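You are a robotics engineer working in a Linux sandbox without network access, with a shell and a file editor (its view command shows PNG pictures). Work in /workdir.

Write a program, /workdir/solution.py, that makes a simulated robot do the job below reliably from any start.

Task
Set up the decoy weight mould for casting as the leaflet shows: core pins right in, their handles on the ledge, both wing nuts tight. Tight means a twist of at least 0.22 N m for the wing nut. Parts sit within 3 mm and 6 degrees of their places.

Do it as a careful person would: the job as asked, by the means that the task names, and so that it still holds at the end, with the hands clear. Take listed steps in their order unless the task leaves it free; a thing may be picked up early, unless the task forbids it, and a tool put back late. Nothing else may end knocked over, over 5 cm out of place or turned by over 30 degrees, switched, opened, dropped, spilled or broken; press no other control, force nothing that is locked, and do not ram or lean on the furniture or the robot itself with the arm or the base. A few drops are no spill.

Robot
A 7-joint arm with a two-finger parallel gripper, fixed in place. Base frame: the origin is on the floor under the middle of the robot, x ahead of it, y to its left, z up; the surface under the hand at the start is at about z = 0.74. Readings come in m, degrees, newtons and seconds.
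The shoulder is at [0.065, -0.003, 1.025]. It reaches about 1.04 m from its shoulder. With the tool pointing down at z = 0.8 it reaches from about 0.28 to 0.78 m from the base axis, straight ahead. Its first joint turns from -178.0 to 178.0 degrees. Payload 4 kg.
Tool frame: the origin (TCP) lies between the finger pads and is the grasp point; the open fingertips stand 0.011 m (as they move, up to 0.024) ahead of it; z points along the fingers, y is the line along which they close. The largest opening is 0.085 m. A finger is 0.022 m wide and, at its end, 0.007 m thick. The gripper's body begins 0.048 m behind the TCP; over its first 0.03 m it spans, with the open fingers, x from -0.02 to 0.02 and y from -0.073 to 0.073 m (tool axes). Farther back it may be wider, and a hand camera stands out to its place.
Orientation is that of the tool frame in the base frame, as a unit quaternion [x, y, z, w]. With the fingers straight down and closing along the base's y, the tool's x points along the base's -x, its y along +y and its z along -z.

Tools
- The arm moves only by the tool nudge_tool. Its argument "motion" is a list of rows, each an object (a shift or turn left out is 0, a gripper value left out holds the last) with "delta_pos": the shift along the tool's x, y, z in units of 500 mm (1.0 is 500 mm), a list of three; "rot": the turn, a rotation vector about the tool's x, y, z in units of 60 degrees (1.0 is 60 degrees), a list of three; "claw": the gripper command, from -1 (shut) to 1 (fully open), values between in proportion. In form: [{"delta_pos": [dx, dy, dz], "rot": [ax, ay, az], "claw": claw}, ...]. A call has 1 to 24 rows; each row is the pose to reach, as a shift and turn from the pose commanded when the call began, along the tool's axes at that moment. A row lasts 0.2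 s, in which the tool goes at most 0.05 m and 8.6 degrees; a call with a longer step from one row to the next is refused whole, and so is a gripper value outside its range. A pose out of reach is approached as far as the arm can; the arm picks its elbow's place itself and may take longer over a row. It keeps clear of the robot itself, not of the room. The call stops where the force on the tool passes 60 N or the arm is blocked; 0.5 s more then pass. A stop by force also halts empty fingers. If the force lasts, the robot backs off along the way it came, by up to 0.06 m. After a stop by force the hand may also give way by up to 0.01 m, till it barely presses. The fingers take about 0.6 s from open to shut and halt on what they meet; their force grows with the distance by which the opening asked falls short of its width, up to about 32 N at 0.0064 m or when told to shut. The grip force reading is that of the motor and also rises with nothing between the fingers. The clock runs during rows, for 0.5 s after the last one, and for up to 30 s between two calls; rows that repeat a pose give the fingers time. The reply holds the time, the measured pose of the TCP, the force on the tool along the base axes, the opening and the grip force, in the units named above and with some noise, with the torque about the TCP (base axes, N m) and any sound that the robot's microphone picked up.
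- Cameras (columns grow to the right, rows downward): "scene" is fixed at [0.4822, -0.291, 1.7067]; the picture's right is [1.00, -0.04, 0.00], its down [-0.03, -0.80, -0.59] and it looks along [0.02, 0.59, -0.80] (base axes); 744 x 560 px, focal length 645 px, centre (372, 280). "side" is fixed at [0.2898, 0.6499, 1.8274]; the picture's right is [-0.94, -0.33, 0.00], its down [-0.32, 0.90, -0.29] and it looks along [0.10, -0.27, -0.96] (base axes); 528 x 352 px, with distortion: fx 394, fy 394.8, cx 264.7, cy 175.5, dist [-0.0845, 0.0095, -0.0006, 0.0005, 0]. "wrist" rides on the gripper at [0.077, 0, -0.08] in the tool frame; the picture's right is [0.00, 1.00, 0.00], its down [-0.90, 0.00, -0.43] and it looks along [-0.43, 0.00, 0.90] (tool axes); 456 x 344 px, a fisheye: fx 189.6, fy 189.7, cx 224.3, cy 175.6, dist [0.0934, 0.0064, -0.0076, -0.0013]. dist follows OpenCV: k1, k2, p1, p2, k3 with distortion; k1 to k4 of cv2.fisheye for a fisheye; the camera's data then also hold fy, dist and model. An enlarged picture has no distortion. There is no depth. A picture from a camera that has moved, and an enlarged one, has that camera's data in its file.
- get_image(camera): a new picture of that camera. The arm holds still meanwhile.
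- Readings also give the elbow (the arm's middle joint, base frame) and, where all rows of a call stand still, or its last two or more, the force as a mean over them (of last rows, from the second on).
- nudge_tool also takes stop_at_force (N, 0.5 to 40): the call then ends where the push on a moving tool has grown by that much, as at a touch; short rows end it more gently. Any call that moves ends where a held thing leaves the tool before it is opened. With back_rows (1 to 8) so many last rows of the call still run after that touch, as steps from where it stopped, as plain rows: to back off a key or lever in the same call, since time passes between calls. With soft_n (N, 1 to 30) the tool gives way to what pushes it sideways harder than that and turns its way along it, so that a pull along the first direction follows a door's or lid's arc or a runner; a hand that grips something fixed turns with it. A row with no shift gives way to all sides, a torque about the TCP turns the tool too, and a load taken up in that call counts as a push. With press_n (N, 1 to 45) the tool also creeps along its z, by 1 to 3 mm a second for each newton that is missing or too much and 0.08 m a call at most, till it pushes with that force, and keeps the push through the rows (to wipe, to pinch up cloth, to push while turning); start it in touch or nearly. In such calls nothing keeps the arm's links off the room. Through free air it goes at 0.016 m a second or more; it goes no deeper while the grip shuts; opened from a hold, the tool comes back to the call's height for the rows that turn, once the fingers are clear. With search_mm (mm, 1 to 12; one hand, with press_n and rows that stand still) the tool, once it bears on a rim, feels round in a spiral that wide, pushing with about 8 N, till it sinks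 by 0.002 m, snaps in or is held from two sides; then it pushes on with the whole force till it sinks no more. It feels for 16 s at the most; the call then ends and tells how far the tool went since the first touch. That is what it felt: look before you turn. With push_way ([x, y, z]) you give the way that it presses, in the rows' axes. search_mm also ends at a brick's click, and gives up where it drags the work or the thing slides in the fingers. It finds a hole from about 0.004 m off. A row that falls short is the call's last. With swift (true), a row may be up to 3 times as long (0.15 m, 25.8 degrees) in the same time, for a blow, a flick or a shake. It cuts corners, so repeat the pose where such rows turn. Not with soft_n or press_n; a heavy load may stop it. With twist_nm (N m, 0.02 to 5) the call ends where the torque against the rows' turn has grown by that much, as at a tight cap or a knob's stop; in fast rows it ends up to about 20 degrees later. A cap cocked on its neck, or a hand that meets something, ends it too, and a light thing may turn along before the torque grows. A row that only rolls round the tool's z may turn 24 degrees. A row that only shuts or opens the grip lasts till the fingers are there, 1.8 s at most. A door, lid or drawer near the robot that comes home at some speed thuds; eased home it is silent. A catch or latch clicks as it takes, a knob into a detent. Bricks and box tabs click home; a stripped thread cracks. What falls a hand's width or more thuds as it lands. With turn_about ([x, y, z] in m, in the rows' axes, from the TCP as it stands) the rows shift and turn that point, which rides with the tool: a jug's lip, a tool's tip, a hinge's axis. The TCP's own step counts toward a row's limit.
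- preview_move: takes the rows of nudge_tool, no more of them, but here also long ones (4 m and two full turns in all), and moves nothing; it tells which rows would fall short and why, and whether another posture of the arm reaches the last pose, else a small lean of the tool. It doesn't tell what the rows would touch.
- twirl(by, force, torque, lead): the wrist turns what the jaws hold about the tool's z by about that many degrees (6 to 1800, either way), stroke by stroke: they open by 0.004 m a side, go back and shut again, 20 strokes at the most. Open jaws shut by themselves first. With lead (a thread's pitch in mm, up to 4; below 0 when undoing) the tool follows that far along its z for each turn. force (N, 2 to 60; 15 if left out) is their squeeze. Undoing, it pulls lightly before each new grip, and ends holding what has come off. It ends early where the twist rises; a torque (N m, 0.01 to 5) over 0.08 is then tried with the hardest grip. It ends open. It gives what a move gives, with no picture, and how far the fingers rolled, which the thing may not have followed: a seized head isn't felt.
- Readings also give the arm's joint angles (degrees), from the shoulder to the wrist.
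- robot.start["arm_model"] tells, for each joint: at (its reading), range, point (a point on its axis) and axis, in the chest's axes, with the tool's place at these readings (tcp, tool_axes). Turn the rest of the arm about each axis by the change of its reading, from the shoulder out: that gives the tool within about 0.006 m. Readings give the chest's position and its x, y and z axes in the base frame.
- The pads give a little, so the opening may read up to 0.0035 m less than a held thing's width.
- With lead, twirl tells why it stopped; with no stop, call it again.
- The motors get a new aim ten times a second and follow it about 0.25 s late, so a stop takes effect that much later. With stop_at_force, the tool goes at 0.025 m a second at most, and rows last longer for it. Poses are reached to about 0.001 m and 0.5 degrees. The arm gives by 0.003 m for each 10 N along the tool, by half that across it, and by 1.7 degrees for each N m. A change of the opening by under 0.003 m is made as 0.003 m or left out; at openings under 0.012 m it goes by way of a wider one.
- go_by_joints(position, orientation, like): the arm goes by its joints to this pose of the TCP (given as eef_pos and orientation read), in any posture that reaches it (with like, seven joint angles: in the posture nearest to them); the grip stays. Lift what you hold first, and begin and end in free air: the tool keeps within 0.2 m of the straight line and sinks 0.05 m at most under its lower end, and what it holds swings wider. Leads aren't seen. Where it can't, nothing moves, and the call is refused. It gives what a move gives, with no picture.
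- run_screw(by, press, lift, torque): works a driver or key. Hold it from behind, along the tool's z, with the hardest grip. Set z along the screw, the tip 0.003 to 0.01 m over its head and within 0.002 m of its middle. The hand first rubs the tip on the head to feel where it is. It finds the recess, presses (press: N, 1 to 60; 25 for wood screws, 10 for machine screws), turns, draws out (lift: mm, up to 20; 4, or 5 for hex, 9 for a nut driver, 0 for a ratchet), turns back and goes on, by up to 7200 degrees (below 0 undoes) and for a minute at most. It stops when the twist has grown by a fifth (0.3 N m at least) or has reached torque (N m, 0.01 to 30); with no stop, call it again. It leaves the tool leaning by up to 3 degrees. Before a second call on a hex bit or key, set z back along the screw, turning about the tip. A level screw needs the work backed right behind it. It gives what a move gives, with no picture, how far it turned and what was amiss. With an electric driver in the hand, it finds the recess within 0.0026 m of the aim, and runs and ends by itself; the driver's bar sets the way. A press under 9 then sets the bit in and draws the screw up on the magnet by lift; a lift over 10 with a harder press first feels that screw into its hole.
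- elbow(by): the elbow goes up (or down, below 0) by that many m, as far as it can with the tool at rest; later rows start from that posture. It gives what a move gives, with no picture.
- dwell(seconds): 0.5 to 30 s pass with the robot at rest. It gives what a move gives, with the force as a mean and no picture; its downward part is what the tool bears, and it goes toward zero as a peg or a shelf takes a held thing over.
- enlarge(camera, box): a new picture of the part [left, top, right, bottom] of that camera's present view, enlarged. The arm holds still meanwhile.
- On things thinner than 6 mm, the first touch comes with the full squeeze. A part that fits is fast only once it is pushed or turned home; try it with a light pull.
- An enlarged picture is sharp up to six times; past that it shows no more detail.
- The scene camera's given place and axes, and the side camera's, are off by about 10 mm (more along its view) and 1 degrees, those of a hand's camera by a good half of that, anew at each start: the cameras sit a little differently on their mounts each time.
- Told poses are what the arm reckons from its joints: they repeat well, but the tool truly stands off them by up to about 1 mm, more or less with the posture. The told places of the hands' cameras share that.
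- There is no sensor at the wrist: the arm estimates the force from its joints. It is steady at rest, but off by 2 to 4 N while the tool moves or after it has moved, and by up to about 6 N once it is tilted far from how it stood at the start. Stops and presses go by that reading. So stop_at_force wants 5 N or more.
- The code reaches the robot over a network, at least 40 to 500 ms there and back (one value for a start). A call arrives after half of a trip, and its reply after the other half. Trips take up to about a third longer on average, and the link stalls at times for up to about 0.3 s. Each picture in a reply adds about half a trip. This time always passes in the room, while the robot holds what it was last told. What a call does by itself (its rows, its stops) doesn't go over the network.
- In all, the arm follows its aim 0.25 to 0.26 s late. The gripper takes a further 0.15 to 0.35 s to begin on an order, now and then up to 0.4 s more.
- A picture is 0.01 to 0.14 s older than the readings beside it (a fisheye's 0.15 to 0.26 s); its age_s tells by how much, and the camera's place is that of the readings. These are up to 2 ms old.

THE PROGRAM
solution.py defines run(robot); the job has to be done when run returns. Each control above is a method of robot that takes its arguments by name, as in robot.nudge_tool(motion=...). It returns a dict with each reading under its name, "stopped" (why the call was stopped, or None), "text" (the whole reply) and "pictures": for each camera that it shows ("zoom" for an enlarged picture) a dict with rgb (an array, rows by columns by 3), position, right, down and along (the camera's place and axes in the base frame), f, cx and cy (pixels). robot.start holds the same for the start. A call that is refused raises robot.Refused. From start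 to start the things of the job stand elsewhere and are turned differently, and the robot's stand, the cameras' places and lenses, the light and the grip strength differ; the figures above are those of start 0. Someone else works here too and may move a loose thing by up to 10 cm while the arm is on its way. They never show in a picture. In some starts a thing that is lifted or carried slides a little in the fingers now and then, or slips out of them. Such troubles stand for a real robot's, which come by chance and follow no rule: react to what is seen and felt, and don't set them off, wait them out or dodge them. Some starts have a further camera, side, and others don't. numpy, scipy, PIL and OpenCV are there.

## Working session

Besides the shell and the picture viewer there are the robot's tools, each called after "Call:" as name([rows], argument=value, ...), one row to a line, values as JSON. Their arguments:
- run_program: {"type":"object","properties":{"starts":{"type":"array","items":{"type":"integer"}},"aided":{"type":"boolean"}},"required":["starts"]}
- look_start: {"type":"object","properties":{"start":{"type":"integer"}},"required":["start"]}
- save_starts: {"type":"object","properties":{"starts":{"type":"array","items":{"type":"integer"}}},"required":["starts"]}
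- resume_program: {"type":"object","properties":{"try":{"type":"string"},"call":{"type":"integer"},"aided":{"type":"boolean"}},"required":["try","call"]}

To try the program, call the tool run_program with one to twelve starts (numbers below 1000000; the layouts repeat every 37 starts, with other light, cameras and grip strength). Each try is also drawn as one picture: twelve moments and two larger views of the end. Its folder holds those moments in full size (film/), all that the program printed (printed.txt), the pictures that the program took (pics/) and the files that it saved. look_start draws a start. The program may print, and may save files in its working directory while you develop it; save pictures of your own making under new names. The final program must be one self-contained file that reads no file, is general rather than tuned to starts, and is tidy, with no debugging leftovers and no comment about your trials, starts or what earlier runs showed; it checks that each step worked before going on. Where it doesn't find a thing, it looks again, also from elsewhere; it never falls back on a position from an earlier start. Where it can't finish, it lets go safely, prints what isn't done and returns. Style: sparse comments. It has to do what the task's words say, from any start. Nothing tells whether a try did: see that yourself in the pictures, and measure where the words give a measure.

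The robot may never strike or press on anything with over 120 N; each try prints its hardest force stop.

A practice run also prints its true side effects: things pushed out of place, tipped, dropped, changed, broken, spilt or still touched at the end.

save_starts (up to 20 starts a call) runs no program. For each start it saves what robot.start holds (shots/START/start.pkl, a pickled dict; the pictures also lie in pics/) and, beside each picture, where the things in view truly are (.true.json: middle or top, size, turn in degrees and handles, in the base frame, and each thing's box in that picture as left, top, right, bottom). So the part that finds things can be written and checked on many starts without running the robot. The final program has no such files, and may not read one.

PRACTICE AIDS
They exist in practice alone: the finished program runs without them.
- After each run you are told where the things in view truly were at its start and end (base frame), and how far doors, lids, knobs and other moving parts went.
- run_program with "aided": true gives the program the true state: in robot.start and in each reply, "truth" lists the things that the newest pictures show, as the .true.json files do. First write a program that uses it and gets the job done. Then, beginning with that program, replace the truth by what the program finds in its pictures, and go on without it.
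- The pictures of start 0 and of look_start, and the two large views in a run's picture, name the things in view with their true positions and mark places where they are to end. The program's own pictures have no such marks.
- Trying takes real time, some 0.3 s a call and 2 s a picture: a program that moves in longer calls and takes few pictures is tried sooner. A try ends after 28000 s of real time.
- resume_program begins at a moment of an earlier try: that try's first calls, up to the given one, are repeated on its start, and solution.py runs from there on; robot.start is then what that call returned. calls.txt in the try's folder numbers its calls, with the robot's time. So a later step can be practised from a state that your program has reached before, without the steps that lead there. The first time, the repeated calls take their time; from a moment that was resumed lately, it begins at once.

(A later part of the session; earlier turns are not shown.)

```bash
cd /workdir; cat src/i_job.py; cat dev/dbg.py dev/tools.py dev/st.py dev/e_drop.py build.py
```

```text
def leant(pose, pivot):
    """The pose, leant about the pivot towards the robot as little as the arm needs."""
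    axis = np.cross(heading(bearing(pivot - SHOULDER)), EZ)
    options = [Pose(pivot, turn(lean * DEG * axis)) * pose.shifted(-pivot) for lean in np.arange(0, 12, 0.25)]
    return next((option for option in options if reachable(option, REACH - 0.003)), options[-1])


class Job(Handler):
    """The leaflet's steps."""

    def __init__(self, robot):
        super().__init__(robot)
        self.steps = [(kind, i) for kind in (Pin, Core, Top, Collar, Nut, Cup) for i in range(kind.count)]
        self.fitted = {}

    def to_do(self):
        return [step for step in self.steps if step not in self.fitted]

    def fetch(self, kind, goals, near):
        """Takes a thing of the kind in such a way that it can be brought to one of the goals; gives that goal."""
        for attempt in range(8):
            thing, view = self.find(kind, near)
            near = thing.middle()
            plan = None if thing.rest else self.plan(thing, goals, kind.entry + 0.008, kind.roll, kind.most_lean)
            if plan is not None:
                if self.pick(thing, view, *plan[:2]):
                    return plan[2]
                continue
            blocker, way = None, [near]
            if kind is Top and apart(near, SHOULDER) > 0.7:
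                blocker, way = self.draw_nearer(thing, view)
            elif not self.shift(thing, view):
                others = [t for t in self.things if not t.done and t is not thing and not isinstance(t, Block)]
                blocker = min(others, key=lambda t: min(s.distance(near) for s in t.shape()), default=None)
            if blocker is not None:
                self.shift(*self.find(type(blocker), blocker.middle()), way)
            near = thing.middle()
        raise Trouble(f'a {kind.name} could not be taken')

    def sight(self, point):
        """How far the mould stands off its reckoned place, as seen from where the hand is now."""
        view = self.arm.look((point + self.base.pose.p) / 2, 0.11)
        edges = np.vstack([self.seen(view, thing) for thing in self.things if thing.done and thing is not self.leaflet])
        here = Pose(point)
        edges = placed(edges, here.inv())
        x, share = fit_edges([view], lambda x: [placed(edges, here.nudged(x))], [0.001] * 3 + [0.002] * 3, (5, 4, 3, 2, 2))
        dbg('sight', view.n, np.round(x * 1e3, 2), share)  #DBG
        dbg_mark(view, placed(edges, here.nudged(x)))  #DBG
        return x[:3]

    def aim(self, goal):
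        """Gives the tool's pose with the held thing home, from a look at it and one at the mould."""
        if not self.in_hand():
            raise Trouble(f'a {self.held.name} sits askew in the fingers')
        tool = goal.shifted(self.sight(goal.p)) * self.inside.inv()
        if not reachable(tool, REACH + 0.004) or clearance([tool], hand_balls(self.arm.width), self.solids())[0] < -0.002:
            raise Trouble(f'a {self.held.name} slid too far in the fingers')
        return tool

    def insert(self, goal):
        """Lowers the held thing into its place, feeling for it if need be, and lets go. Gives the tool's pose there."""
        arm, thing = self.arm, self.held
        for attempt in range(3):
            tool = self.aim(goal)
            # A core pin comes down short of its place, so that its handle clears the mould's edge.
            short = tool.shifted(-(0.003 + 0.001 * attempt) * goal.R[:, 1]) if isinstance(thing, Core) else tool
            arm.line(short.shifted((thing.entry + 0.003) * EZ), 0.002, rest=1)
            down = [short.shifted(z * EZ) for z in np.linspace(thing.entry + 0.001, 0.002, int(thing.entry / 0.002) + 1)]
            arm.rows(down + [tool.shifted(z * EZ) for z in (0.002, 0.0005, -0.001)], stop_at_force=7)
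            self.keep()
            gap = (arm.pose.p - tool.p)[2]
            dbg('down', np.round(goal.local((arm.pose * self.inside).p) * 1e3, 2), gap)  #DBG
            search = thing.round and attempt > 0 and gap > thing.entry - 0.003
            if search:
                arm.rows([arm.aim] * 4, True, press_n=8, search_mm=1 + 2 * attempt, push_way=(-arm.pose.R[2]).tolist())
            if search or 0.0015 < gap < thing.entry - 0.003:
                arm.rise(tool.p[2] - arm.pose.p[2] - 0.008, 0.002, stop_at_force=18)
            self.keep()
            if (arm.pose.p - tool.p)[2] < 0.0018 and apart(arm.pose.p, tool.p) < (0.006 if search else 0.0025):
                grip = arm.pose
                self.let_go()
                return grip
            arm.line(tool.shifted((thing.entry + 0.007) * EZ), 0.005, loaded=True)
            self.keep()
        raise Trouble(f'a {thing.name} would not go in')

    def start_thread(self, goal):
        """Sets the held nut on its stud and turns it till it holds against a light pull; gives the stud's place."""
        arm = self.arm
        for attempt in range(3):
            tool = self.aim(goal)
            stud = (tool * self.inside).p
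            arm.line(tool.shifted((Nut.entry + 0.003) * EZ), 0.002, rest=1)
            arm.line(tool, 0.002, stop_at_force=6)
            self.keep()
            dbg('on stud', np.round(goal.local((arm.pose * self.inside).p) * 1e3, 2))  #DBG
            start, pivot = arm.pose, stud + Nut.entry * EZ
            angles = np.arange(0, min(attitude(start)[1] + 95 * DEG, np.pi), 7.5 * DEG)
            arm.rows([leant(flat(pivot, -a) * start.shifted(-pivot), pivot) for a in angles],
                     press_n=6 + 3 * attempt, push_way=(-start.R[2]).tolist())
            low = arm.pose.p[2]
            arm.rise(0.006, 0.001, stop_at_force=12)
            self.keep()
            dbg('pull', arm.pose.p[2] - low, 'sank', start.p[2] - low)  #DBG
            if arm.pose.p[2] - low < 0.002:
                return stud
            arm.rise(0.005)
            arm.line(tool.shifted((Nut.entry + 0.007) * EZ))
            self.keep()
        raise Trouble('a wing nut would not take the thread')

    def tighten(self, stud):
        """Runs the nut down by half turns till the torque shows that it is tight."""
        arm, nut = self.arm, self.held
        self.held, nut.pose = None, Pose(stud)
        out, high, idle, careful = bearing(stud - SHOULDER), Nut.entry - 0.0006, [], False
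        point, width, past = nut.hold
        upright = Pose(stud + (point[2] - past + fingertip(width)) * EZ, downward(out))
        home = leant(upright.shifted(high * EZ), stud + (high + 0.003) * EZ).shifted(-high * EZ)

        def at(roll):
            return Pose(home.p + high * EZ, home.R @ turn(-roll * EZ))

        def rolled():
            return -bearing(home.R.T @ arm.pose.R[:, 0])

        def sweep(end):
            return [at(roll) for roll in np.linspace(rolled(), end, int(abs(end - rolled()) / (15 * DEG)) + 2)]

        arm.grip(0.054)
        arm.line(at(rolled()), 0.003, loaded=True)
        for stroke in range(24):
            if stroke:
                arm.grip(0.054)
            first = wrap(rolled() - 30 * DEG, np.pi) + 30 * DEG
            arm.rows(sweep(first), loaded=True)
            if np.linalg.norm(arm.pose.p - at(first).p) > 0.0012:
                arm.line(at(first), rest=1)
            idle.append(arm.twist)
            arm.aim = arm.pose
            arm.grip(0)
            if arm.width < 0.008:
                raise Trouble('a wing nut is not on its stud')
            firm = 0
            while rolled() > -(86 + 40 * bool(firm)) * DEG:
                roll = rolled()
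                step = 2.5 * DEG if firm else 15 * DEG if careful or high < 0.0014 else roll + np.pi / 2
                stopped = not arm.rows(sweep(roll - step) + [at(roll - step)] * int(step < 0.3), loaded=True, twist_nm=0.7)
                high = max(high - PITCH * (roll - rolled()) / (2 * np.pi), 0.0)
                careful = careful or stopped
                firm = firm + 1 if arm.twist - np.mean(idle) > TIGHT + 0.1 else 0
                dbg('twist', arm.twist, np.mean(idle), 'high', high, 'stroke', stroke, firm) if firm or stopped else 0  #DBG
                if firm == 3:
                    nut.pose = flat(stud, bearing(arm.pose.R[:, 0]))
                    arm.grip(0.045)
                    arm.rise(0.04, loaded=True)
                    arm.read(arm.call('elbow', by=0.2))
                    return
        raise Trouble('a wing nut would not get tight')

    def confirm(self, thing):
        """Whether a picture, from where the hand is or from above, shows the thing in its place."""
        half, goal = max(0.035, 1.9 * thing.size), thing.pose
        for again in (False, True):
            view = self.view(goal(thing.height * EZ), max(0.17, 1.6 * half), half) if again else self.arm.look(goal.p, half)
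            if view is not None:
                edges = placed(self.seen(view, thing), goal.inv())
                sigma = [0.001, 0.001, 0.0005, 0, 0, 0 if thing.round else 0.05]
                pose, share = fit_pose([view], lambda eye: edges, goal, sigma, (14, 10, 8, 6, 4, 3, 2))
                dbg('confirm', view.n, thing.name, 0, np.round(goal.local(pose.p) * 1e3, 2), share, _truth(self, thing))  #DBG
                if share > thing.sure and np.linalg.norm(pose.p - goal.p) < 0.0025:
                    return True
        return False

    def fit(self, kind, index):
        goals = [self.base.pose * flat(kind.places[index], a * DEG) for a in range(0, 360, kind.spin)]
        goal = self.fetch(kind, goals, goals[0].p)
        thing = self.held
        self.travel((goal * self.inside.inv()).shifted((kind.entry + 0.007) * EZ))
        dbg_state(self)  #DBG
        if kind is Nut:
            self.tighten(self.start_thread(goal))
        else:
            grip = self.insert(goal)
            thing.pose = goal
            if not self.confirm(thing):
                self.travel(grip.shifted(0.05 * EZ), thing.hold.width + 0.006)
                if not self.take(thing, grip, 0.006, kind.entry + 0.01):
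                    self.forget(thing)
                    self.lost = kind, goal.p
                raise Trouble(f'a {kind.name} is not seen in its place')
        thing.done = True
        self.fitted[kind, index] = thing

    def review(self):
        """Looks over the mould, and strikes off what lies open to view but is no longer in its place."""
        self.before = self.overview()
        for (kind, index), thing in list(self.fitted.items()):
            cover = {Pin: (Top, 0), Core: (Top, 0), Top: (Collar, 0), Collar: (Nut, index), Nut: (Nut, index)}.get(kind)
            if cover not in self.fitted and not self.confirm(thing):
                del self.fitted[kind, index]
                self.forget(thing)
                self.lost = kind, thing.middle()
                raise Trouble(f'a {kind.name} has left its place')

    def advance(self, shaken):
        """Clears up after any mishap, then takes the next step. False once there is none."""
        if self.held is not None:
            self.put_back()
        if self.lost is not None:
            self.retrieve()
        if shaken or not self.to_do() or self.to_do()[0][0].colour == 'steel':
            self.review()
        for step in self.to_do()[:1]:
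            self.fit(*step)
            return True
        return False

    def finish(self):
        if self.base is None:
            self.find_mould()
            self.survey()
        in_a_row = 0
        for _ in range(45):
            dbg_state(self)  #DBG
            try:
                if not self.advance(in_a_row > 0):
                    return
                in_a_row = 0
            except Trouble as trouble:
                dbg('TROUBLE', trouble)  #DBG
                in_a_row += 1
                if in_a_row > 5:
                    raise
        raise Trouble('too much went wrong')

    def withdraw(self):
        if self.held is not None:
            self.put_back()
        self.arm.line(within_reach(self.arm.pose.shifted(0.1 * EZ)), 0.03)


def run(robot):
    job = Job(robot)
    try:
        job.finish()
        print('The mould is set up.')
    except (Trouble, robot.Refused) as trouble:
        left = [kind.name for kind, i in job.to_do()]
        print(f'Stopped, as {trouble}. Not fitted: {", ".join(left)}.')
    job.withdraw()
import pickle as _pk, time as _time
_T0 = _time.time()
_STATE = dict(n=0, calls=0, t=0, quiet=False)
def dbg(*a):
    if _STATE['quiet']: return
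    f = lambda x: np.array2string(np.round(x, 4), separator=',', max_line_width=999).replace(' ', '') if isinstance(x, np.ndarray) else ('%.4g' % x if isinstance(x, float) else str(x))
    print('[c%d t%.0f r%.0f]' % (_STATE['calls'], _STATE['t'], _time.time() - _T0), *map(f, a), file=open('say.txt', 'a'))
def dbg_view(v, tag='', **k):
    _STATE['n'] += 1
    v.n = _STATE['n']
    ok, jpg = cv2.imencode('.png', v.rgb)
    _pk.dump(dict(png=jpg, f=v.f, c=v.c, p0=v.p0, R0=v.R0, fix=v.fix, tag=tag, calls=_STATE['calls'], **k), open('v%03d.pkl' % v.n, 'wb'))
def _err(cell, t):
    T = [u for u in (cell.arm.robot.start.get('truth') or []) if u['name'] == t.name]
    m = t.pose([0, .0275, .008]) if isinstance(t, Core) else t.middle()
    if not T: return np.round(m, 3).tolist()
    return np.round(min((m - u['centre'] for u in T), key=np.linalg.norm) * 1e3, 1).tolist()
def _truth(cell, t):
    """True pose of the nearest same-named thing, relative to the believed one."""
    T = [u for u in (cell.arm.last.get('truth') or []) if u['name'] == t.name]
    m = t.pose([0, .0275, .008]) if isinstance(t, Core) else t.middle()
    if not T: return ''
    u = min(T, key=lambda u: np.linalg.norm(m - u['centre']))
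    return 'truth', np.round((u['centre'] - m) * 1e3, 1).tolist(), u['yaw'], u['tilt']
def dbg_mark(v, edges):
    _pk.dump(edges, open('e%03d.pkl' % v.n, 'wb'))
def _pack(o):
    if isinstance(o, Pose): return ('Pose', o.p, o.R)
    if isinstance(o, Stray): return None
    if isinstance(o, Thing): return ('Thing', id(o), type(o).__name__, {k: _pack(v) for k, v in o.__dict__.items()})
    if isinstance(o, type): return ('Kind', o.__name__)
    if isinstance(o, tuple): return ('Tuple', tuple(_pack(x) for x in o))
    if isinstance(o, list): return [_pack(x) for x in o]
    if isinstance(o, dict): return {_pack(k): _pack(v) for k, v in o.items()}
    if isinstance(o, View): return ('View', cv2.imencode('.png', o.rgb)[1], o.f, o.c, o.p0, o.R0, o.fix)
    if isinstance(o, np.random.Generator): return None
    return o
def _unpack(o, memo):
    if isinstance(o, tuple) and len(o) and isinstance(o[0], str) and o[0] == 'View':
        return View(dict(rgb=cv2.imdecode(o[1], 1), f=o[2], cx=o[3][0] + .5, cy=o[3][1] + .5, position=o[4], right=o[5][:, 0], down=o[5][:, 1], along=o[5][:, 2]), o[6])
    if isinstance(o, tuple) and len(o) and isinstance(o[0], str) and o[0] == 'Pose': return Pose(o[1], o[2])
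    if isinstance(o, tuple) and len(o) and isinstance(o[0], str) and o[0] == 'Thing':
        if o[1] not in memo:
            t = memo[o[1]] = object.__new__(globals()[o[2]]); t.__dict__.update({k: _unpack(v, memo) for k, v in o[3].items()})
        return memo[o[1]]
    if isinstance(o, tuple) and len(o) and isinstance(o[0], str) and o[0] == 'Kind': return globals()[o[1]]
    if isinstance(o, tuple) and len(o) and isinstance(o[0], str) and o[0] == 'Tuple': return tuple(_unpack(x, memo) for x in o[1])
    if isinstance(o, list): return [_unpack(x, memo) for x in o]
    if isinstance(o, dict): return {_unpack(k, memo): _unpack(v, memo) for k, v in o.items()}
    return o
def dbg_state(c):
    a = c.arm
    lens = {k: v for k, v in a.lens.items() if k != 'rgb'}
    d = dict(cell=_pack({k: v for k, v in c.__dict__.items() if k != 'arm'}), shape=a.lens['rgb'].shape, n=_STATE['n'], calls=_STATE['calls'],
             arm=_pack(dict({k: v for k, v in a.__dict__.items() if k not in ('robot', 'reply', 'last', 'lens')}, lens=lens, offsets=a.offsets[-9:],
                            reply={k: v for k, v in a.reply.items() if k not in ('pictures', 'truth')})))
    _pk.dump(d, open('s%03d.pkl' % _STATE['calls'], 'wb'))
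def _restore(cls, robot, d):
    c = object.__new__(cls); memo = {}
    c.lost = c.before = None; c.most_strain = STRAIN
    c.__dict__.update(_unpack(d['cell'], memo)); c.dice = np.random.default_rng(0)
    if 'hold' in c.__dict__: c.inside = c.__dict__.pop('hold')
    a = c.arm = object.__new__(Arm); a.__dict__.update(_unpack(d['arm'], memo)); a.robot = robot
    a.lens['rgb'] = np.zeros(d['shape'], np.uint8); a.last = {}
    _STATE['n'] = d['n']; _STATE['calls'] = d['calls']
    return c
def _tick():
    _STATE['calls'] += 1; _STATE['own'] = _STATE.get('own', 0) + 1
    if _STATE['own'] > _STATE.get('budget', 800): raise SystemError('debug budget used up')
import sys,glob,pickle; sys.path[:0]=['/workdir/dev','/workdir']
from sol import *
import sol, mont
sol._STATE['quiet']=True
def rundir(r):
    if r is None: return sorted(glob.glob('/workdir/runs/*'))[-1]
    a=str(r).split(':'); return sorted(glob.glob(f'/workdir/runs/{int(a[0]):03d}_start'+(a[1] if len(a)>1 else '*')))[0]
def loadv(r,n):
    d=pickle.load(open(f'{rundir(r)}/v{n:03d}.pkl','rb'))
    v=View(dict(rgb=cv2.imdecode(d['png'],1),f=d['f'],cx=d['c'][0]+.5,cy=d['c'][1]+.5,position=d['p0'],right=d['R0'][:,0],down=d['R0'][:,1],along=d['R0'][:,2]),d['fix']); v.d=d; v.n=n; return v
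def nviews(r): return len(glob.glob(rundir(r)+'/v*.pkl'))
def dots(v,P,im=None,col=(0,255,0)):
    im=v.rgb.copy() if im is None else im
    for u in v.px(np.array(P)[:,:3]):
        if np.abs(u).max()<3000: cv2.circle(im,tuple(np.round(u*8).astype(int)),7,col,-1,cv2.LINE_AA,3)
    return im
def plane(v,O,A,B,ar,br,res=.0001,step=.005):
    a=np.arange(*ar,res); b=np.arange(*br,res)[::-1]
    P=O+a[None,:,None]*A+b[:,None,None]*B; uv=v.px(P).astype(np.float32)
    im=cv2.remap(v.rgb,uv[...,0],uv[...,1],cv2.INTER_CUBIC); im=(255*(im/255.)**.7).astype(np.uint8)
    for t in np.arange(np.ceil(ar[0]/step),ar[1]/step):
        x=int(round((t*step-ar[0])/res)); im[::4,min(x,im.shape[1]-1)]=(0,255,255); cv2.putText(im,'%g'%round(t*step*1e3),(x+1,10),0,.35,(0,255,0))
    for t in np.arange(np.ceil(br[0]/step),br[1]/step):
        y=len(b)-1-int(round((t*step-br[0])/res)); im[y,::4]=(0,255,255); cv2.putText(im,'%g'%round(t*step*1e3),(0,y-1),0,.35,(0,255,0))
    return im
if __name__=='__main__':
    r=sys.argv[1]; ids=[]
    for a in sys.argv[3:]:
        ids+=list(range(int(a.split('-')[0]),int(a.split('-')[-1])+1))
    cols=int(sys.argv[2]); mont.mont([loadv(r,i).rgb for i in ids],'/workdir/m1.png',cols,min(456,1600//cols),labels=[str(i) for i in ids])
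from fake import *
def state(r,call):
    d=pickle.load(open(f'{rundir(r)}/s{call:03d}.pkl','rb')); return sol._restore(Job,None,d)
class Dropper(Job):
    """Practice only: lets go of things on the way."""
    schedule = {}
    def travel(self, goal, width=None):
        step = (self.to_do() or [None])[0]
        near = self.base is not None and self.held is not None and step and apart((goal * self.inside).p, self.base.pose(step[0].places[step[1]])) < 0.01
        key = step and (step[0].__name__, step[1])
        if near and key in self.schedule:
            left = self.schedule.pop(key)
            poses = self.way(goal, width)
            n = max([i for i, p in enumerate(poses) if apart(p.p, goal.p) >= left] + [2])
            arm = self.arm
            head, tail = poses[:max(n - 3, 1)], poses[max(n - 3, 1):n + 3]
            arm.rows(head)
            arm.set_claw(arm.width + 0.012)
            arm.rows(tail)
            dbg('DROP', key, left)
            arm.grip(arm.width); arm.rise(0.03); arm.grip(0)
            self.keep()
        return Job.travel(self, goal, width)
def _go(job, schedule, budget=800):
    _STATE['budget'] = budget
    job.schedule = dict(schedule)
    try:
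        job.finish(); print('The mould is set up.')
    except Trouble as t:
        print('Stopped:', t, len(job.to_do()))
import sys,glob,re
mode=sys.argv[1] if len(sys.argv)>1 else 'dbg'
s='\n\n'.join(open(f).read().strip('\n')+'\n' for f in sorted(glob.glob('/workdir/src/*.py')))
if mode=='final':
    s=''.join(l for l in s.splitlines(True) if '#DBG' not in l)
else:
    s+='\n\n'+open('/workdir/dev/dbg.py').read()
    if mode=='exp': s+='\n\n'+open(sys.argv[2]).read()
open('/workdir/solution.py','w').write(s)
open('/workdir/dev/sol.py','w').write(s)
compile(s,'solution.py','exec')
```

```bash
cd /workdir; cat dev/log.sh dev/sum.sh dev/fake.py dev/resume.py; grep -v rows runs/020_start3/say.txt | cut -c1-260 | head -150
```

```text
#!/bin/bash
# usage: log.sh RUN:START [from_call] [to_call]  -- compact log
d=$(ls -d /workdir/runs/$(printf %03d ${1%%:*})_start${1##*:}); 
awk -v a=${2:-0} -v b=${3:-99999} '{c=substr($1,3)+0} c>=a&&c<=b' $d/say.txt | grep -v 'travel gap' | sed -E 's/ t[0-9]+ r[0-9]+\]/]/; s/ to \[[^]]*\]//; s/ T \[[^]]*\]//; s/ q \[[^]]*\]//; s/stop_at_force/saf/' | cut -c1-${W:-190}
#!/bin/bash
# usage: sum.sh RUN  -- troubles and oddities of each start of a run
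for d in /workdir/runs/$(printf %03d $1)_start*; do echo "== $(basename $d) $(tail -1 $d/say.txt | cut -d']' -f1)] $(tail -1 $d/printed.txt | cut -c1-120)"
grep -E "TROUBLE|draw|stopped in|thud|crack|lean -?[1-9]|twist.* 3$" $d/say.txt | grep -v "force on the tool changed" | sed -E 's/ t[0-9]+ r[0-9]+\]/]/; s/ to \[[^]]*\]//; s/ T \[[^]]*\]//; s/ q \[[^]]*\]//' | cut -c1-${W:-150} | head -${N:-25}; done
from tools import *
LAY=pickle.load(open('/workdir/dev/layouts.pkl','rb'))
def fake(i,cls=None):
    c=object.__new__(cls or Handler); L=LAY[i]
    c.bench=BENCH; c.base=Base(Pose(*L['base'])); c.leaflet=Leaflet(Pose(*L['foot'])); c.base.done=c.leaflet.done=True
    c.things=[c.base,c.leaflet]; c.held=c.inside=c.lost=c.before=None; c.spots=np.zeros((0,3)); c.most_strain=STRAIN
    K={k.name:k for k in KINDS}
    for u in L['things']:
        k=K.get(u['name'])
        if k is None: continue
        p=flat([*u['centre'][:2],u['foot_top_z'][0]],u['yaw']*DEG)
        if k is Core: p=p*Pose([0,-.0275,0])
        c.things.append(k(p,0,1.5))
    return c
def draw(c,extra=(),S=500):
    im=np.full((int(1.5*S),int(1.4*S),3),235,np.uint8); f=lambda p:(int((p[0]+.3)*S),int((1.0-p[1])*S))
    for r in (.3,.72): cv2.circle(im,f(SHOULDER),int(r*S),(180,180,180),1)
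    for t in c.things:
        col={Top:(0,0,255),Base:(0,0,0),Leaflet:(0,160,0),Block:(200,200,100)}.get(type(t),(200,0,0))
        for s in t.shape()[:3 if not isinstance(t,Leaflet) else 1]:
            P=s.pose(np.array(list(itertools.product(*[(-h,h) for h in s.half]))))
            cv2.polylines(im,[cv2.convexHull(np.array([f(p) for p in P]))],True,col,1)
    for pose in extra:
        cv2.polylines(im,[np.array([f(p) for p in pose(np.array([[.105,.026,0],[-.105,.026,0],[-.105,-.026,0],[.105,-.026,0]]))])],True,(255,0,255),1)
    return im
if __name__=='__main__':
    ims=[]
    for i in range(20):
        c=fake(i); t=c.loose(Top)
        if not t: print(i,'no top'); continue
        t=t[0]; M=c.base.pose; d=t.pose.p-SHOULDER
        plan=c.plan(t,[M*flat([0,0,0],a*DEG) for a in (0,180)],.046)
        print(i,'r %.3f'%np.hypot(*d[:2]),'angle from radial %.0f'%(wrap(bearing(t.pose.R[:,0])-bearing(d),np.pi)/DEG),'mould r %.3f'%apart(M.p,SHOULDER),'ang %.0f'%(wrap(bearing(M.R[:,0])-bearing(M.p-SHOULDER),np.pi)/DEG),'lean %.0f'%(np.linalg.norm(attitude(plan[0])[0])/DEG) if plan else 'NONE')
        if not plan: ims.append((i,draw(c)))
    mont.mont([a[1] for a in ims],'/workdir/m1.png',4,460,labels=[str(a[0]) for a in ims])
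import sys,glob,base64,zlib,subprocess
a=sys.argv[1].split(':'); d=glob.glob(f'/workdir/runs/{int(a[0]):03d}_start{a[1]}')[0]
blob=base64.b64encode(zlib.compress(open(f'{d}/s{int(sys.argv[2]):03d}.pkl','rb').read())).decode()
body=open(sys.argv[3]).read() if len(sys.argv)>3 else "def run(robot):\n    _load(robot).finish()\n"
open('/tmp/exp.py','w').write(f"def _load(robot,cls=None):\n    import zlib,base64\n    return _restore(cls or globals().get('Job') or Handler,robot,_pk.loads(zlib.decompress(base64.b64decode('{blob}'))))\n"+body)
subprocess.run(['python3','/workdir/build.py','exp','/tmp/exp.py']); print(d.split('/')[-1])
[c1 t6 r4] plain posture [77.,16.2,-1.3,88.5,0.6,75.5,-0.5]
[c2 t6 r6] base 0.6473 [0.58,0.33,0.766]
[c2 t6 r6] travel gap [0.14] top 0.299
[c4 t11 r10] base view [0.72, 0.71, 0.32] [0.5723,0.3228,0.7572]
[c4 t11 r10] travel gap [0.05] top 0.1906
[c6 t15 r13] base view [0.78, 0.7, 0.78] [0.5784,0.3194,0.765]
[c7 t16 r14] elbow [47.1,49.1,24.2,66.4,-19.8,68.4,-70.9]
[c7 t16 r14] travel gap [0.09] top 0.1318
[c9 t21 r18] base view [0.73, 0.72, 0.71] [0.5728,0.3175,0.7643]
[c9 t21 r18] travel gap [0.05] top 0.1321
[c11 t25 r21] base view [0.74, 0.8, 0.76] [0.573,0.3173,0.7646]
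[c11 t25 r21] travel gap [0.03] top 0.1416
[c14 t28 r24] fix 0.8182 [5.3,5.6,-7.1,-1.4,-3.3,7.8,-8.1,-15.3,-0.,0.1,0.,23.6]
[c14 t28 r24] travel gap [0.03] top 0.2134
[c16 t30 r27] scan 6 [('core pin', 0, [0.8, 0.54], [0.6, -1.3, -0.0]), ('brass collar', 0, [1.0, 0.72], [0.2, -1.6, -0.0]), ('brass collar', 0, [1.0, 0.66], [0.5, -1.3, -0.0])]
[c16 t30 r27] travel gap [0.07] top 0.2136
[c18 t34 r32] scan 7 [('pin block', 0, [0.63, 0.67], [13.0, -17.0, 0.5]), ('core pin', 0, [1.0, 0.62], [0.6, -0.2, -0.0]), ('core pin', 0, [1.0, 0.62], [0.9, -0.9, -0.0]), ('core pin', 0, [1.0, 0.61], [1.0, -1.1, -0.0]), ('core pin', 0, [0.89, 0.59], [1.0, -0.
[c18 t34 r32] travel gap [0.07] top 0.2135
[c20 t38 r36] scan 8 [('pin block', 0, [0.98, 0.82], [0.4, -0.9, 0.5]), ('pouring cup', 0, [1.0, 0.66], [0.7, -1.4, -0.0]), ('pouring cup', 0, [1.0, 0.59], [-0.0, -0.8, -0.0]), ('guide pin', 0, [0.86, 0.37], [-1.6, -1.3, -0.5]), ('guide pin', 0, [0.71, 0.53], 
[c20 t38 r36] travel gap [0.07] top 0.2138
[c22 t41 r40] scan 9 [('pouring cup', 0, [1.0, 0.68], [0.5, -1.5, -0.0])]
[c22 t41 r40] travel gap [0.07] top 0.2129
[c24 t45 r44] scan 10 []
[c24 t45 r44] travel gap [0.07] top 0.2134
[c26 t48 r47] scan 11 [('wing nut', 0, [1.0, 0.49], [1.0, -0.6, -0.0]), ('wing nut', 0, [1.0, 0.46], [-0.7, -1.2, -0.0])]
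[c26 t48 r47] travel gap [0.07] top 0.2133
[c28 t52 r51] scan 12 []
[c28 t52 r51] travel gap [0.06] top 0.2093
[c30 t55 r55] scan 13 [('mould top', 0, [1.0, 0.59], [0.4, -1.2, -0.0])]
[c30 t55 r55] travel gap [0.26] top 0.2108
[c32 t62 r60] scan 14 [('pouring cup', 0, [0.89, 0.38], [1.3, -0.9, -0.0])]
[c32 t62 r60] travel gap [0.06] top 0.2135
[c34 t65 r65] scan 15 [('core pin', 0, [1.0, 0.63], [0.4, -1.6, -0.0]), ('core pin', 0, [1.0, 0.63], [0.1, -1.0, -0.0]), ('pouring cup', 0, [1.0, 0.64], [1.0, -1.3, -0.0]), ('guide pin', 1, [1.0, 0.32], [-114.8, -54.2, -15.1])]
[c34 t65 r65] travel gap [0.1] top 0.2147
[c36 t69 r70] scan 16 []
[c36 t69 r70] travel gap [0.07] top 0.2134
[c38 t74 r74] scan 17 []
[c39 t76 r75] elbow [38.1,-4.1,25.5,128.9,2.1,55.1,-2.7]
[c39 t76 r75] travel gap [0.07] top 0.2136
[c41 t78 r79] scan 18 []
[c42 t81 r80] elbow [6.6,18.4,28.2,104.1,-9.8,59.6,10.6]
[c42 t81 r80] travel gap [0.18] top 0.2143
[c44 t85 r85] scan 19 []
[c44 t85 r85] travel gap [0.12] top 0.1891
[c46 t91 r91] scan 20 [('pouring cup', 0, [1.0, 0.62], [0.2, -1.3, -0.0])]
[c46 t91 r91] travel gap [0.06] top 0.1893
[c48 t94 r94] scan 21 []
[c48 t94 r94] travel gap [0.19] top 0.2135
[c50 t100 r100] scan 22 []
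[c50 t100 r100] travel gap [0.33] top 0.2134
[c53 t108 r107] scan 23 []
[c54 t111 r108] elbow [-13.7,44.9,26.5,59.1,-18.8,79.9,11.2]
[c54 t111 r108] travel gap [0.17] top 0.2124
[c56 t115 r112] scan 24 [('pin block', 0, [0.67, 0.52], [838.2, -151.5, 0.5])]
[c56 t115 r112] travel gap [0.13] top 0.1905
[c58 t120 r116] travel gap [0.1] top 0.1918
[c60 t122 r119] scan 26 [('core pin', 0, [1.0, 0.59], [0.4, -0.6, -0.0]), ('core pin', 0, [1.0, 0.57], [0.5, -0.5, -0.0])]
[c60 t122 r119] travel gap [0.02] top 0.1645
[c62 t125 r123] scan 27 [('core pin', 0, [1.0, 0.62], [-0.3, -1.4, -0.0]), ('core pin', 0, [1.0, 0.62], [0.8, -0.7, -0.0]), ('core pin', 0, [1.0, 0.6], [0.6, -1.2, -0.0]), ('core pin', 0, [1.0, 0.47], [0.4, -0.6, -0.0]), ('brass collar', 0, [1.0, 0.69], [0.2, 
[c62 t125 r123] travel gap [0.09] top 0.1905
[c64 t129 r127] scan 28 [('pouring cup', 0, [1.0, 0.65], [0.4, -1.9, -0.0]), ('brass collar', 0, [1.0, 0.63], [0.6, -1.0, -0.0])]
[c64 t129 r127] travel gap [0.08] top 0.2135
[c66 t133 r132] scan 29 [('core pin', 0, [1.0, 0.59], [0.4, -0.4, -0.0]), ('core pin', 0, [1.0, 0.58], [0.7, -1.3, -0.0]), ('core pin', 0, [1.0, 0.51], [-0.3, -0.5, -0.0]), ('guide pin', 0, [1.0, 0.31], [-0.1, -1.1, -0.5])]
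[c66 t133 r132] patch 29 guide pin 79 [0.3622,0.1609,0.748]
[c66 t133 r132] travel gap [0.08] top 0.214
[c68 t138 r136] scan 30 [('brass collar', 0, [1.0, 0.44], [0.5, -1.6, -0.0])]
[c68 t138 r136] travel gap [0.14] top 0.2135
[c70 t142 r140] scan 31 [('core pin', 0, [1.0, 0.62], [0.3, -1.6, -0.0]), ('core pin', 0, [1.0, 0.57], [-0.0, -0.9, -0.0]), ('pouring cup', 0, [1.0, 0.75], [0.7, -1.7, -0.0]), ('guide pin', 1, [1.0, 0.3], [-114.7, -53.8, -15.1])]
[c70 t142 r140] travel gap [0.1] top 0.2149
[c72 t146 r146] scan 32 []
[c72 t146 r146] travel gap [0.14] top 0.214
[c74 t152 r151] scan 33 [('pin block', 0, [0.98, 0.84], [0.6, -1.0, 0.5]), ('pouring cup', 0, [1.0, 0.64], [0.8, -1.3, -0.0]), ('pouring cup', 0, [1.0, 0.58], [0.2, -0.9, -0.0]), ('guide pin', 0, [1.0, 0.44], [0.4, -0.8, -0.5]), ('guide pin', 0, [0.68, 0.47], 
[c74 t152 r151] travel gap [0.1] top 0.2145
[c76 t156 r156] scan 34 [('core pin', 0, [0.8, 0.55], [0.8, -1.2, -0.0]), ('brass collar', 0, [1.0, 0.7], [0.5, -1.5, -0.0]), ('brass collar', 0, [1.0, 0.64], [0.7, -0.9, -0.0])]
[c76 t156 r156] patch 34 guide pin 128 [0.3321,0.3242,0.748]
[c76 t156 r156] travel gap [0.07] top 0.2143
[c78 t160 r159] scan 35 [('core pin', 0, [1.0, 0.64], [0.6, -0.7, -0.0]), ('core pin', 0, [1.0, 0.41], [0.0, -1.4, -0.0])]
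[c78 t160 r159] travel gap [0.11] top 0.2135
[c80 t164 r164] scan 36 []
[c80 t164 r164] travel gap [0.13] top 0.2136
[c82 t169 r169] scan 37 []
[c82 t169 r169] travel gap [0.2] top 0.2134
[c84 t175 r174] scan 38 []
[c84 t175 r174] patch 38 guide pin 96 [0.3172,0.0221,0.748]
[c84 t175 r174] travel gap [0.04] top 0.2133
[c86 t178 r178] scan 39 []
[c86 t178 r178] travel gap [0.15] top 0.2134
[c88 t183 r183] scan 40 [('pouring cup', 0, [1.0, 0.68], [0.2, -1.6, -0.0]), ('brass collar', 0, [1.0, 0.71], [0.2, -0.8, -0.0])]
[c88 t183 r183] travel gap [0.08] top 0.2123
[c90 t187 r187] scan 41 [('pouring cup', 0, [1.0, 0.59], [-0.4, -1.4, -0.0])]
[c90 t187 r187] travel gap [0.17] top 0.2134
[c92 t193 r193] scan 42 [('wing nut', 0, [1.0, 0.52], [-0.6, -0.8, -0.0]), ('wing nut', 0, [1.0, 0.46], [1.0, -0.3, -0.0])]
[c92 t193 r193] travel gap [0.23] top 0.2148
[c94 t199 r198] scan 43 []
[c94 t199 r198] travel gap [0.29] top 0.2134
[c97 t206 r204] scan 44 []
[c97 t206 r204] patch 44 guide pin 101 [0.426,-0.1081,0.748]
[c98 t209 r206] elbow [4.4,18.8,25.5,103.5,-9.5,59.7,10.]
[c98 t209 r206] travel gap [0.04] top 0.2128
[c100 t210 r208] scan 45 []
[c100 t210 r208] travel gap [0.15] top 0.2107
[c102 t215 r212] scan 46 []
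[c102 t215 r212] patch 46 guide pin 370 [0.8791,0.3141,0.748]
[c102 t215 r212] travel gap [0.06] top 0.2105
[c104 t218 r215] scan 47 []
[c104 t218 r215] travel gap [0.03] top 0.1733
[c106 t221 r219] scan 48 []
[c106 t221 r219] travel gap [0.13] top 0.2107
[c108 t226 r224] scan 49 [('guide pin', 1, [0.82, 0.38], [280.2, -375.9, -15.1]), ('guide pin', 1, [0.72, 0.45], [219.0, -529.1, -15.1])]
[c108 t226 r224] travel gap [0.07] top 0.2134
[c110 t230 r228] scan 50 []
[c110 t230 r228] travel gap [0.12] top 0.2132
[c112 t234 r232] scan 51 [('mould top', 0, [1.0, 0.62], [0.7, -0.7, -0.0])]
[c112 t234 r232] travel gap [0.05] top 0.1967
[c114 t237 r235] scan 52 [('pin block', 0, [0.66, 0.53], [837.2, -150.1, 0.5])]
[c114 t237 r235] travel gap [0.22] top 0.1541
[c116 t243 r240] scan 53 [('pin block', 0, [0.89, 0.82], [-0.0, -2.3, 0.5]), ('guide pin', 0, [1.0, 0.46], [0.2, -1.5, -0.5])]
[c116 t243 r240] plan guide pin lean 0 slack 0.018 cost 0.8819
[c116 t243 r240] travel gap [0.02] top 0.1142
[c118 t245 r242] standoff 54 guide pin snap [-0.2,0.19,0.] 0.5667 both [-0.2,0.16,-0.03,0.,0.,0.] 0.4382 ('truth', [-0.2, 1.5, 0.5], -50.0, 0)
[c121 t250 r246] gripped 0.01 off [0.22,-0.33,-0.63]
[c122 t252 r248] travel gap [1.09,1.35,0.82,1.13,1.14,1.8] top 0.08391
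[c124 t257 r253] DROP ('Pin', 0) 0.12
[c128 t265 r259] TROUBLE a guide pin slipped out of the fingers
[c128 t265 r259] travel gap [0.02] top 0.1645
[c130 t266 r262] scan 55 [('pin block', 0, [0.98, 0.82], [0.3, -1.0, 0.5]), ('guide pin', 0, [1.0, 0.48], [57.5, 70.7, -4.0]), ('guide pin', 0, [1.0, 0.42], [-0.5, -1.0, -0.5])]
[c130 t266 r262] travel gap [0.06] top 0.1905
[c132 t270 r265] travel gap [0.07] top 0.1912
[c134 t272 r268] scan 57 [('pin block', 0, [0.9, 0.87], [0.3, -1.3, 0.5]), ('guide pin', 0, [1.0, 0.52], [0.2, -1.0, -0.5])]
[c134 t272 r268] plan guide pin lean 0 slack 0.018 cost 0.8846
[c134 t272 r268] travel gap [0.02] top 0.1156
[c136 t275 r270] standoff 58 guide pin snap [-0.4,0.1,0.] 0.5 both [-0.09,0.35,0.75,0.,0.,0.] 0.4965 ('truth', [-0.2, 1.0, 0.5], -50.0, 0)
[c139 t280 r274] gripped 0.0096 off [-0.6,-0.02,0.42]
[c140 t281 r276] travel gap [0.99,1.12,0.84,1.01,1.08,1.82] top 0.08287
[c142 t289 r283] TROUBLE a guide pin slipped out of the fingers
[c142 t289 r283] travel gap [0.02] top 0.1645
[c144 t291 r286] scan 59 [('pouring cup', 0, [0.85, 0.36], [4.1, -3.6, -0.0]), ('guide pin', 0, [0.93, 0.25], [226.4, 6.9, -4.0])]
[c144 t291 r286] patch 59 guide pin 571 [0.6221,0.4487,0.748]
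[c144 t291 r286] travel gap [0.04] top 0.1648
[c146 t294 r289] scan 60 [('pouring cup', 0, [0.94, 0.57], [0.2, -1.6, -0.0]), ('guide pin', 1, [1.0, 0.29], [224.6, 18.0, -15.1])]
[c146 t294 r289] patch 60 guide pin 313 [0.6223,0.4487,0.748]
[c146 t294 r289] gather guide pin width 0.008573 z 0.008 lean -4 slack 0.02
[c146 t294 r289] travel gap [0.06] top 0.1032
[c150 t304 r294] gripped 0 off [0.07,-0.14,0.28]
[c152 t308 r296] travel gap [0.06] top 0.1645
[c154 t311 r301] scan 61 [('pouring cup', 0, [0.98, 0.45], [-0.2, -1.6, -0.0]), ('guide pin', 0, [1.0, 0.66], [57.3, 70.8, -4.0]), ('guide pin', 1, [1.0, 0.38], [215.5, 9.0, -15.1])]
[c154 t311 r301] travel gap [0.05] top 0.1905
[c156 t316 r304] travel gap [0.05] top 0.1906
[c158 t318 r306] scan 63 [('pouring cup', 0, [0.99, 0.6], [-0.1, -1.4, -0.0]), ('guide pin', 1, [1.0, 0.35], [214.8, 8.8, -15.1])]
[c158 t318 r306] patch 63 guide pin 305 [0.6124,0.4397,0.748]
```

```bash
cd /workdir; python3 dev/tools.py 20:3 4 29 34 38 46 49 53 55 59-61 63 64; grep -v rows runs/020_start3/say.txt | grep -v "travel gap" | cut -c1-260 | sed -n '88,140p'
```

```text
[c169 t344 r332] patch 64 guide pin 298 [0.51,0.4816,0.748]
[c171 t347 r336] scan 65 [('guide pin', 0, [1.0, 0.38], [57.3, 70.7, -4.0]), ('guide pin', 1, [1.0, 0.44], [111.2, 49.0, -15.1])]
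[c173 t349 r338] scan 66 [('guide pin', 0, [1.0, 0.37], [57.6, 70.7, -4.0]), ('guide pin', 1, [1.0, 0.37], [111.4, 48.9, -15.1])]
[c173 t349 r340] plan guide pin lean 0 slack 0.018 cost 0.6443
[c175 t354 r343] standoff 67 guide pin snap [-0.08,0.22,0.] 0.3631 both [-0.57,0.17,-0.92,0.,0.,-6.5] 0.3843 ('truth', [-0.4, 1.1, 0.1], 130.0, 90)
[c178 t359 r347] gripped 0.01 off [-0.23,0.38,-0.23]
[c185 t371 r357] scan 68 [('guide pin', 0, [1.0, 0.37], [57.5, 70.6, -4.0]), ('guide pin', 1, [1.0, 0.35], [115.3, 62.9, -15.1])]
[c185 t371 r357] patch 68 guide pin 284 [0.5118,0.4961,0.748]
[c185 t371 r357] gather guide pin width 0.006527 z -2.554e-15 lean 0 slack 0.02
[c189 t379 r363] gripped 0.01 off [0.14,-0.36,0.55]
[c196 t392 r378] scan 69 [('pin block', 0, [0.95, 0.78], [0.6, -0.9, 0.5]), ('guide pin', 0, [1.0, 0.55], [57.6, 70.8, -4.0]), ('guide pin', 1, [0.96, 0.35], [113.4, 45.6, -15.1])]
[c196 t392 r378] patch 69 guide pin 299 [0.5095,0.4794,0.748]
[c198 t396 r381] scan 70 [('guide pin', 0, [1.0, 0.41], [57.5, 70.7, -4.0]), ('guide pin', 1, [0.99, 0.23], [112.7, 45.2, -15.1])]
[c198 t396 r381] patch 70 guide pin 275 [0.51,0.4795,0.748]
[c198 t396 r382] gather guide pin width 0.006403 z 0.008 lean -4 slack 0.02
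[c202 t404 r387] gripped 0 off [-0.12,0.1,-0.15]
[c206 t409 r393] scan 71 [('pin block', 0, [0.95, 0.81], [0.4, -1.0, 0.5]), ('guide pin', 0, [1.0, 0.44], [57.1, 70.6, -4.0]), ('guide pin', 1, [0.89, 0.38], [114.0, 44.7, -15.1])]
[c206 t409 r393] patch 71 guide pin 295 [0.5105,0.4783,0.748]
[c208 t413 r397] scan 72 [('guide pin', 0, [1.0, 0.33], [57.3, 70.7, -4.0]), ('guide pin', 1, [1.0, 0.39], [112.0, 46.3, -15.1])]
[c208 t413 r397] patch 72 guide pin 85 [0.4425,0.5033,0.748]
[c208 t413 r400] gather guide pin width 0.008722 z 0.012 lean -4 slack 0.02
[c212 t425 r407] gripped 0 off [-0.7,-0.54,-0.39]
[c216 t431 r414] scan 73 [('pin block', 0, [1.0, 0.88], [0.2, -1.0, 0.5]), ('pouring cup', 0, [1.0, 0.52], [0.2, -0.6, -0.0]), ('guide pin', 1, [1.0, 0.45], [75.3, 78.3, -15.1]), ('guide pin', 1, [1.0, 0.35], [110.6, 47.0, -15.1]), ('guide pin', 1, [0.84, 0.45
[c216 t431 r414] patch 73 guide pin 318 [0.5099,0.4785,0.748]
[c218 t435 r418] scan 74 [('guide pin', 1, [1.0, 0.38], [112.1, 46.4, -15.1]), ('guide pin', 1, [1.0, 0.24], [77.9, 75.6, -15.1])]
[c218 t435 r418] patch 74 guide pin 299 [0.4747,0.5088,0.748]
[c218 t435 r418] gather guide pin width 0.007334 z 0.008 lean 0 slack 0.02
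[c222 t444 r424] gripped 0 off [-0.32,0.87,0.55]
[c226 t449 r431] scan 75 [('pin block', 0, [1.0, 0.88], [0.5, -1.0, 0.5]), ('pouring cup', 0, [0.96, 0.54], [0.7, -1.0, -0.0]), ('pouring cup', 0, [0.93, 0.52], [0.0, -0.7, -0.0]), ('guide pin', 1, [1.0, 0.4], [75.9, 77.6, -15.1]), ('guide pin', 1, [1.0, 0.33]
[c226 t449 r431] patch 75 guide pin 282 [0.5101,0.4787,0.748]
[c228 t453 r435] scan 76 [('guide pin', 1, [0.97, 0.27], [113.6, 44.2, -15.1]), ('guide pin', 1, [1.0, 0.18], [77.6, 74.6, -15.1])]
[c228 t453 r435] patch 76 guide pin 295 [0.4751,0.508,0.748]
[c228 t453 r435] gather guide pin width 0.007096 z 0.008 lean 0 slack 0.02
[c232 t462 r440] gripped 0 off [0.03,-0.12,0.24]
[c236 t468 r445] scan 77 [('core pin', 0, [1.0, 0.6], [0.2, -0.2, -0.0]), ('core pin', 0, [1.0, 0.5], [0.5, -0.6, -0.0])]
[c238 t471 r451] scan 78 [('core pin', 0, [1.0, 0.63], [0.6, -1.1, -0.0]), ('core pin', 0, [1.0, 0.62], [0.4, -1.1, -0.0]), ('core pin', 0, [1.0, 0.57], [0.5, -1.4, -0.0]), ('core pin', 0, [1.0, 0.5], [0.3, -0.7, -0.0]), ('brass collar', 0, [1.0, 0.68], [0.0, 
[c240 t477 r459] scan 79 [('pouring cup', 0, [1.0, 0.66], [0.4, -1.7, -0.0]), ('brass collar', 0, [1.0, 0.54], [0.3, -0.6, -0.0])]
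[c242 t482 r468] scan 80 [('core pin', 0, [1.0, 0.69], [0.5, -0.5, -0.0]), ('core pin', 0, [1.0, 0.64], [0.8, -1.1, -0.0]), ('core pin', 0, [1.0, 0.58], [0.8, -1.4, -0.0])]
[c242 t482 r468] patch 80 guide pin 83 [0.362,0.1602,0.748]
[c244 t488 r474] scan 81 [('brass collar', 0, [1.0, 0.38], [0.7, -1.4, -0.0])]
[c246 t492 r480] scan 82 [('core pin', 0, [1.0, 0.63], [0.5, -1.8, -0.0]), ('core pin', 0, [1.0, 0.48], [0.2, -1.2, -0.0]), ('pouring cup', 0, [1.0, 0.69], [0.8, -1.7, -0.0])]
[c248 t498 r487] scan 83 []
[c248 t498 r487] patch 83 guide pin 445 [-0.0321,0.199,0.748]
```

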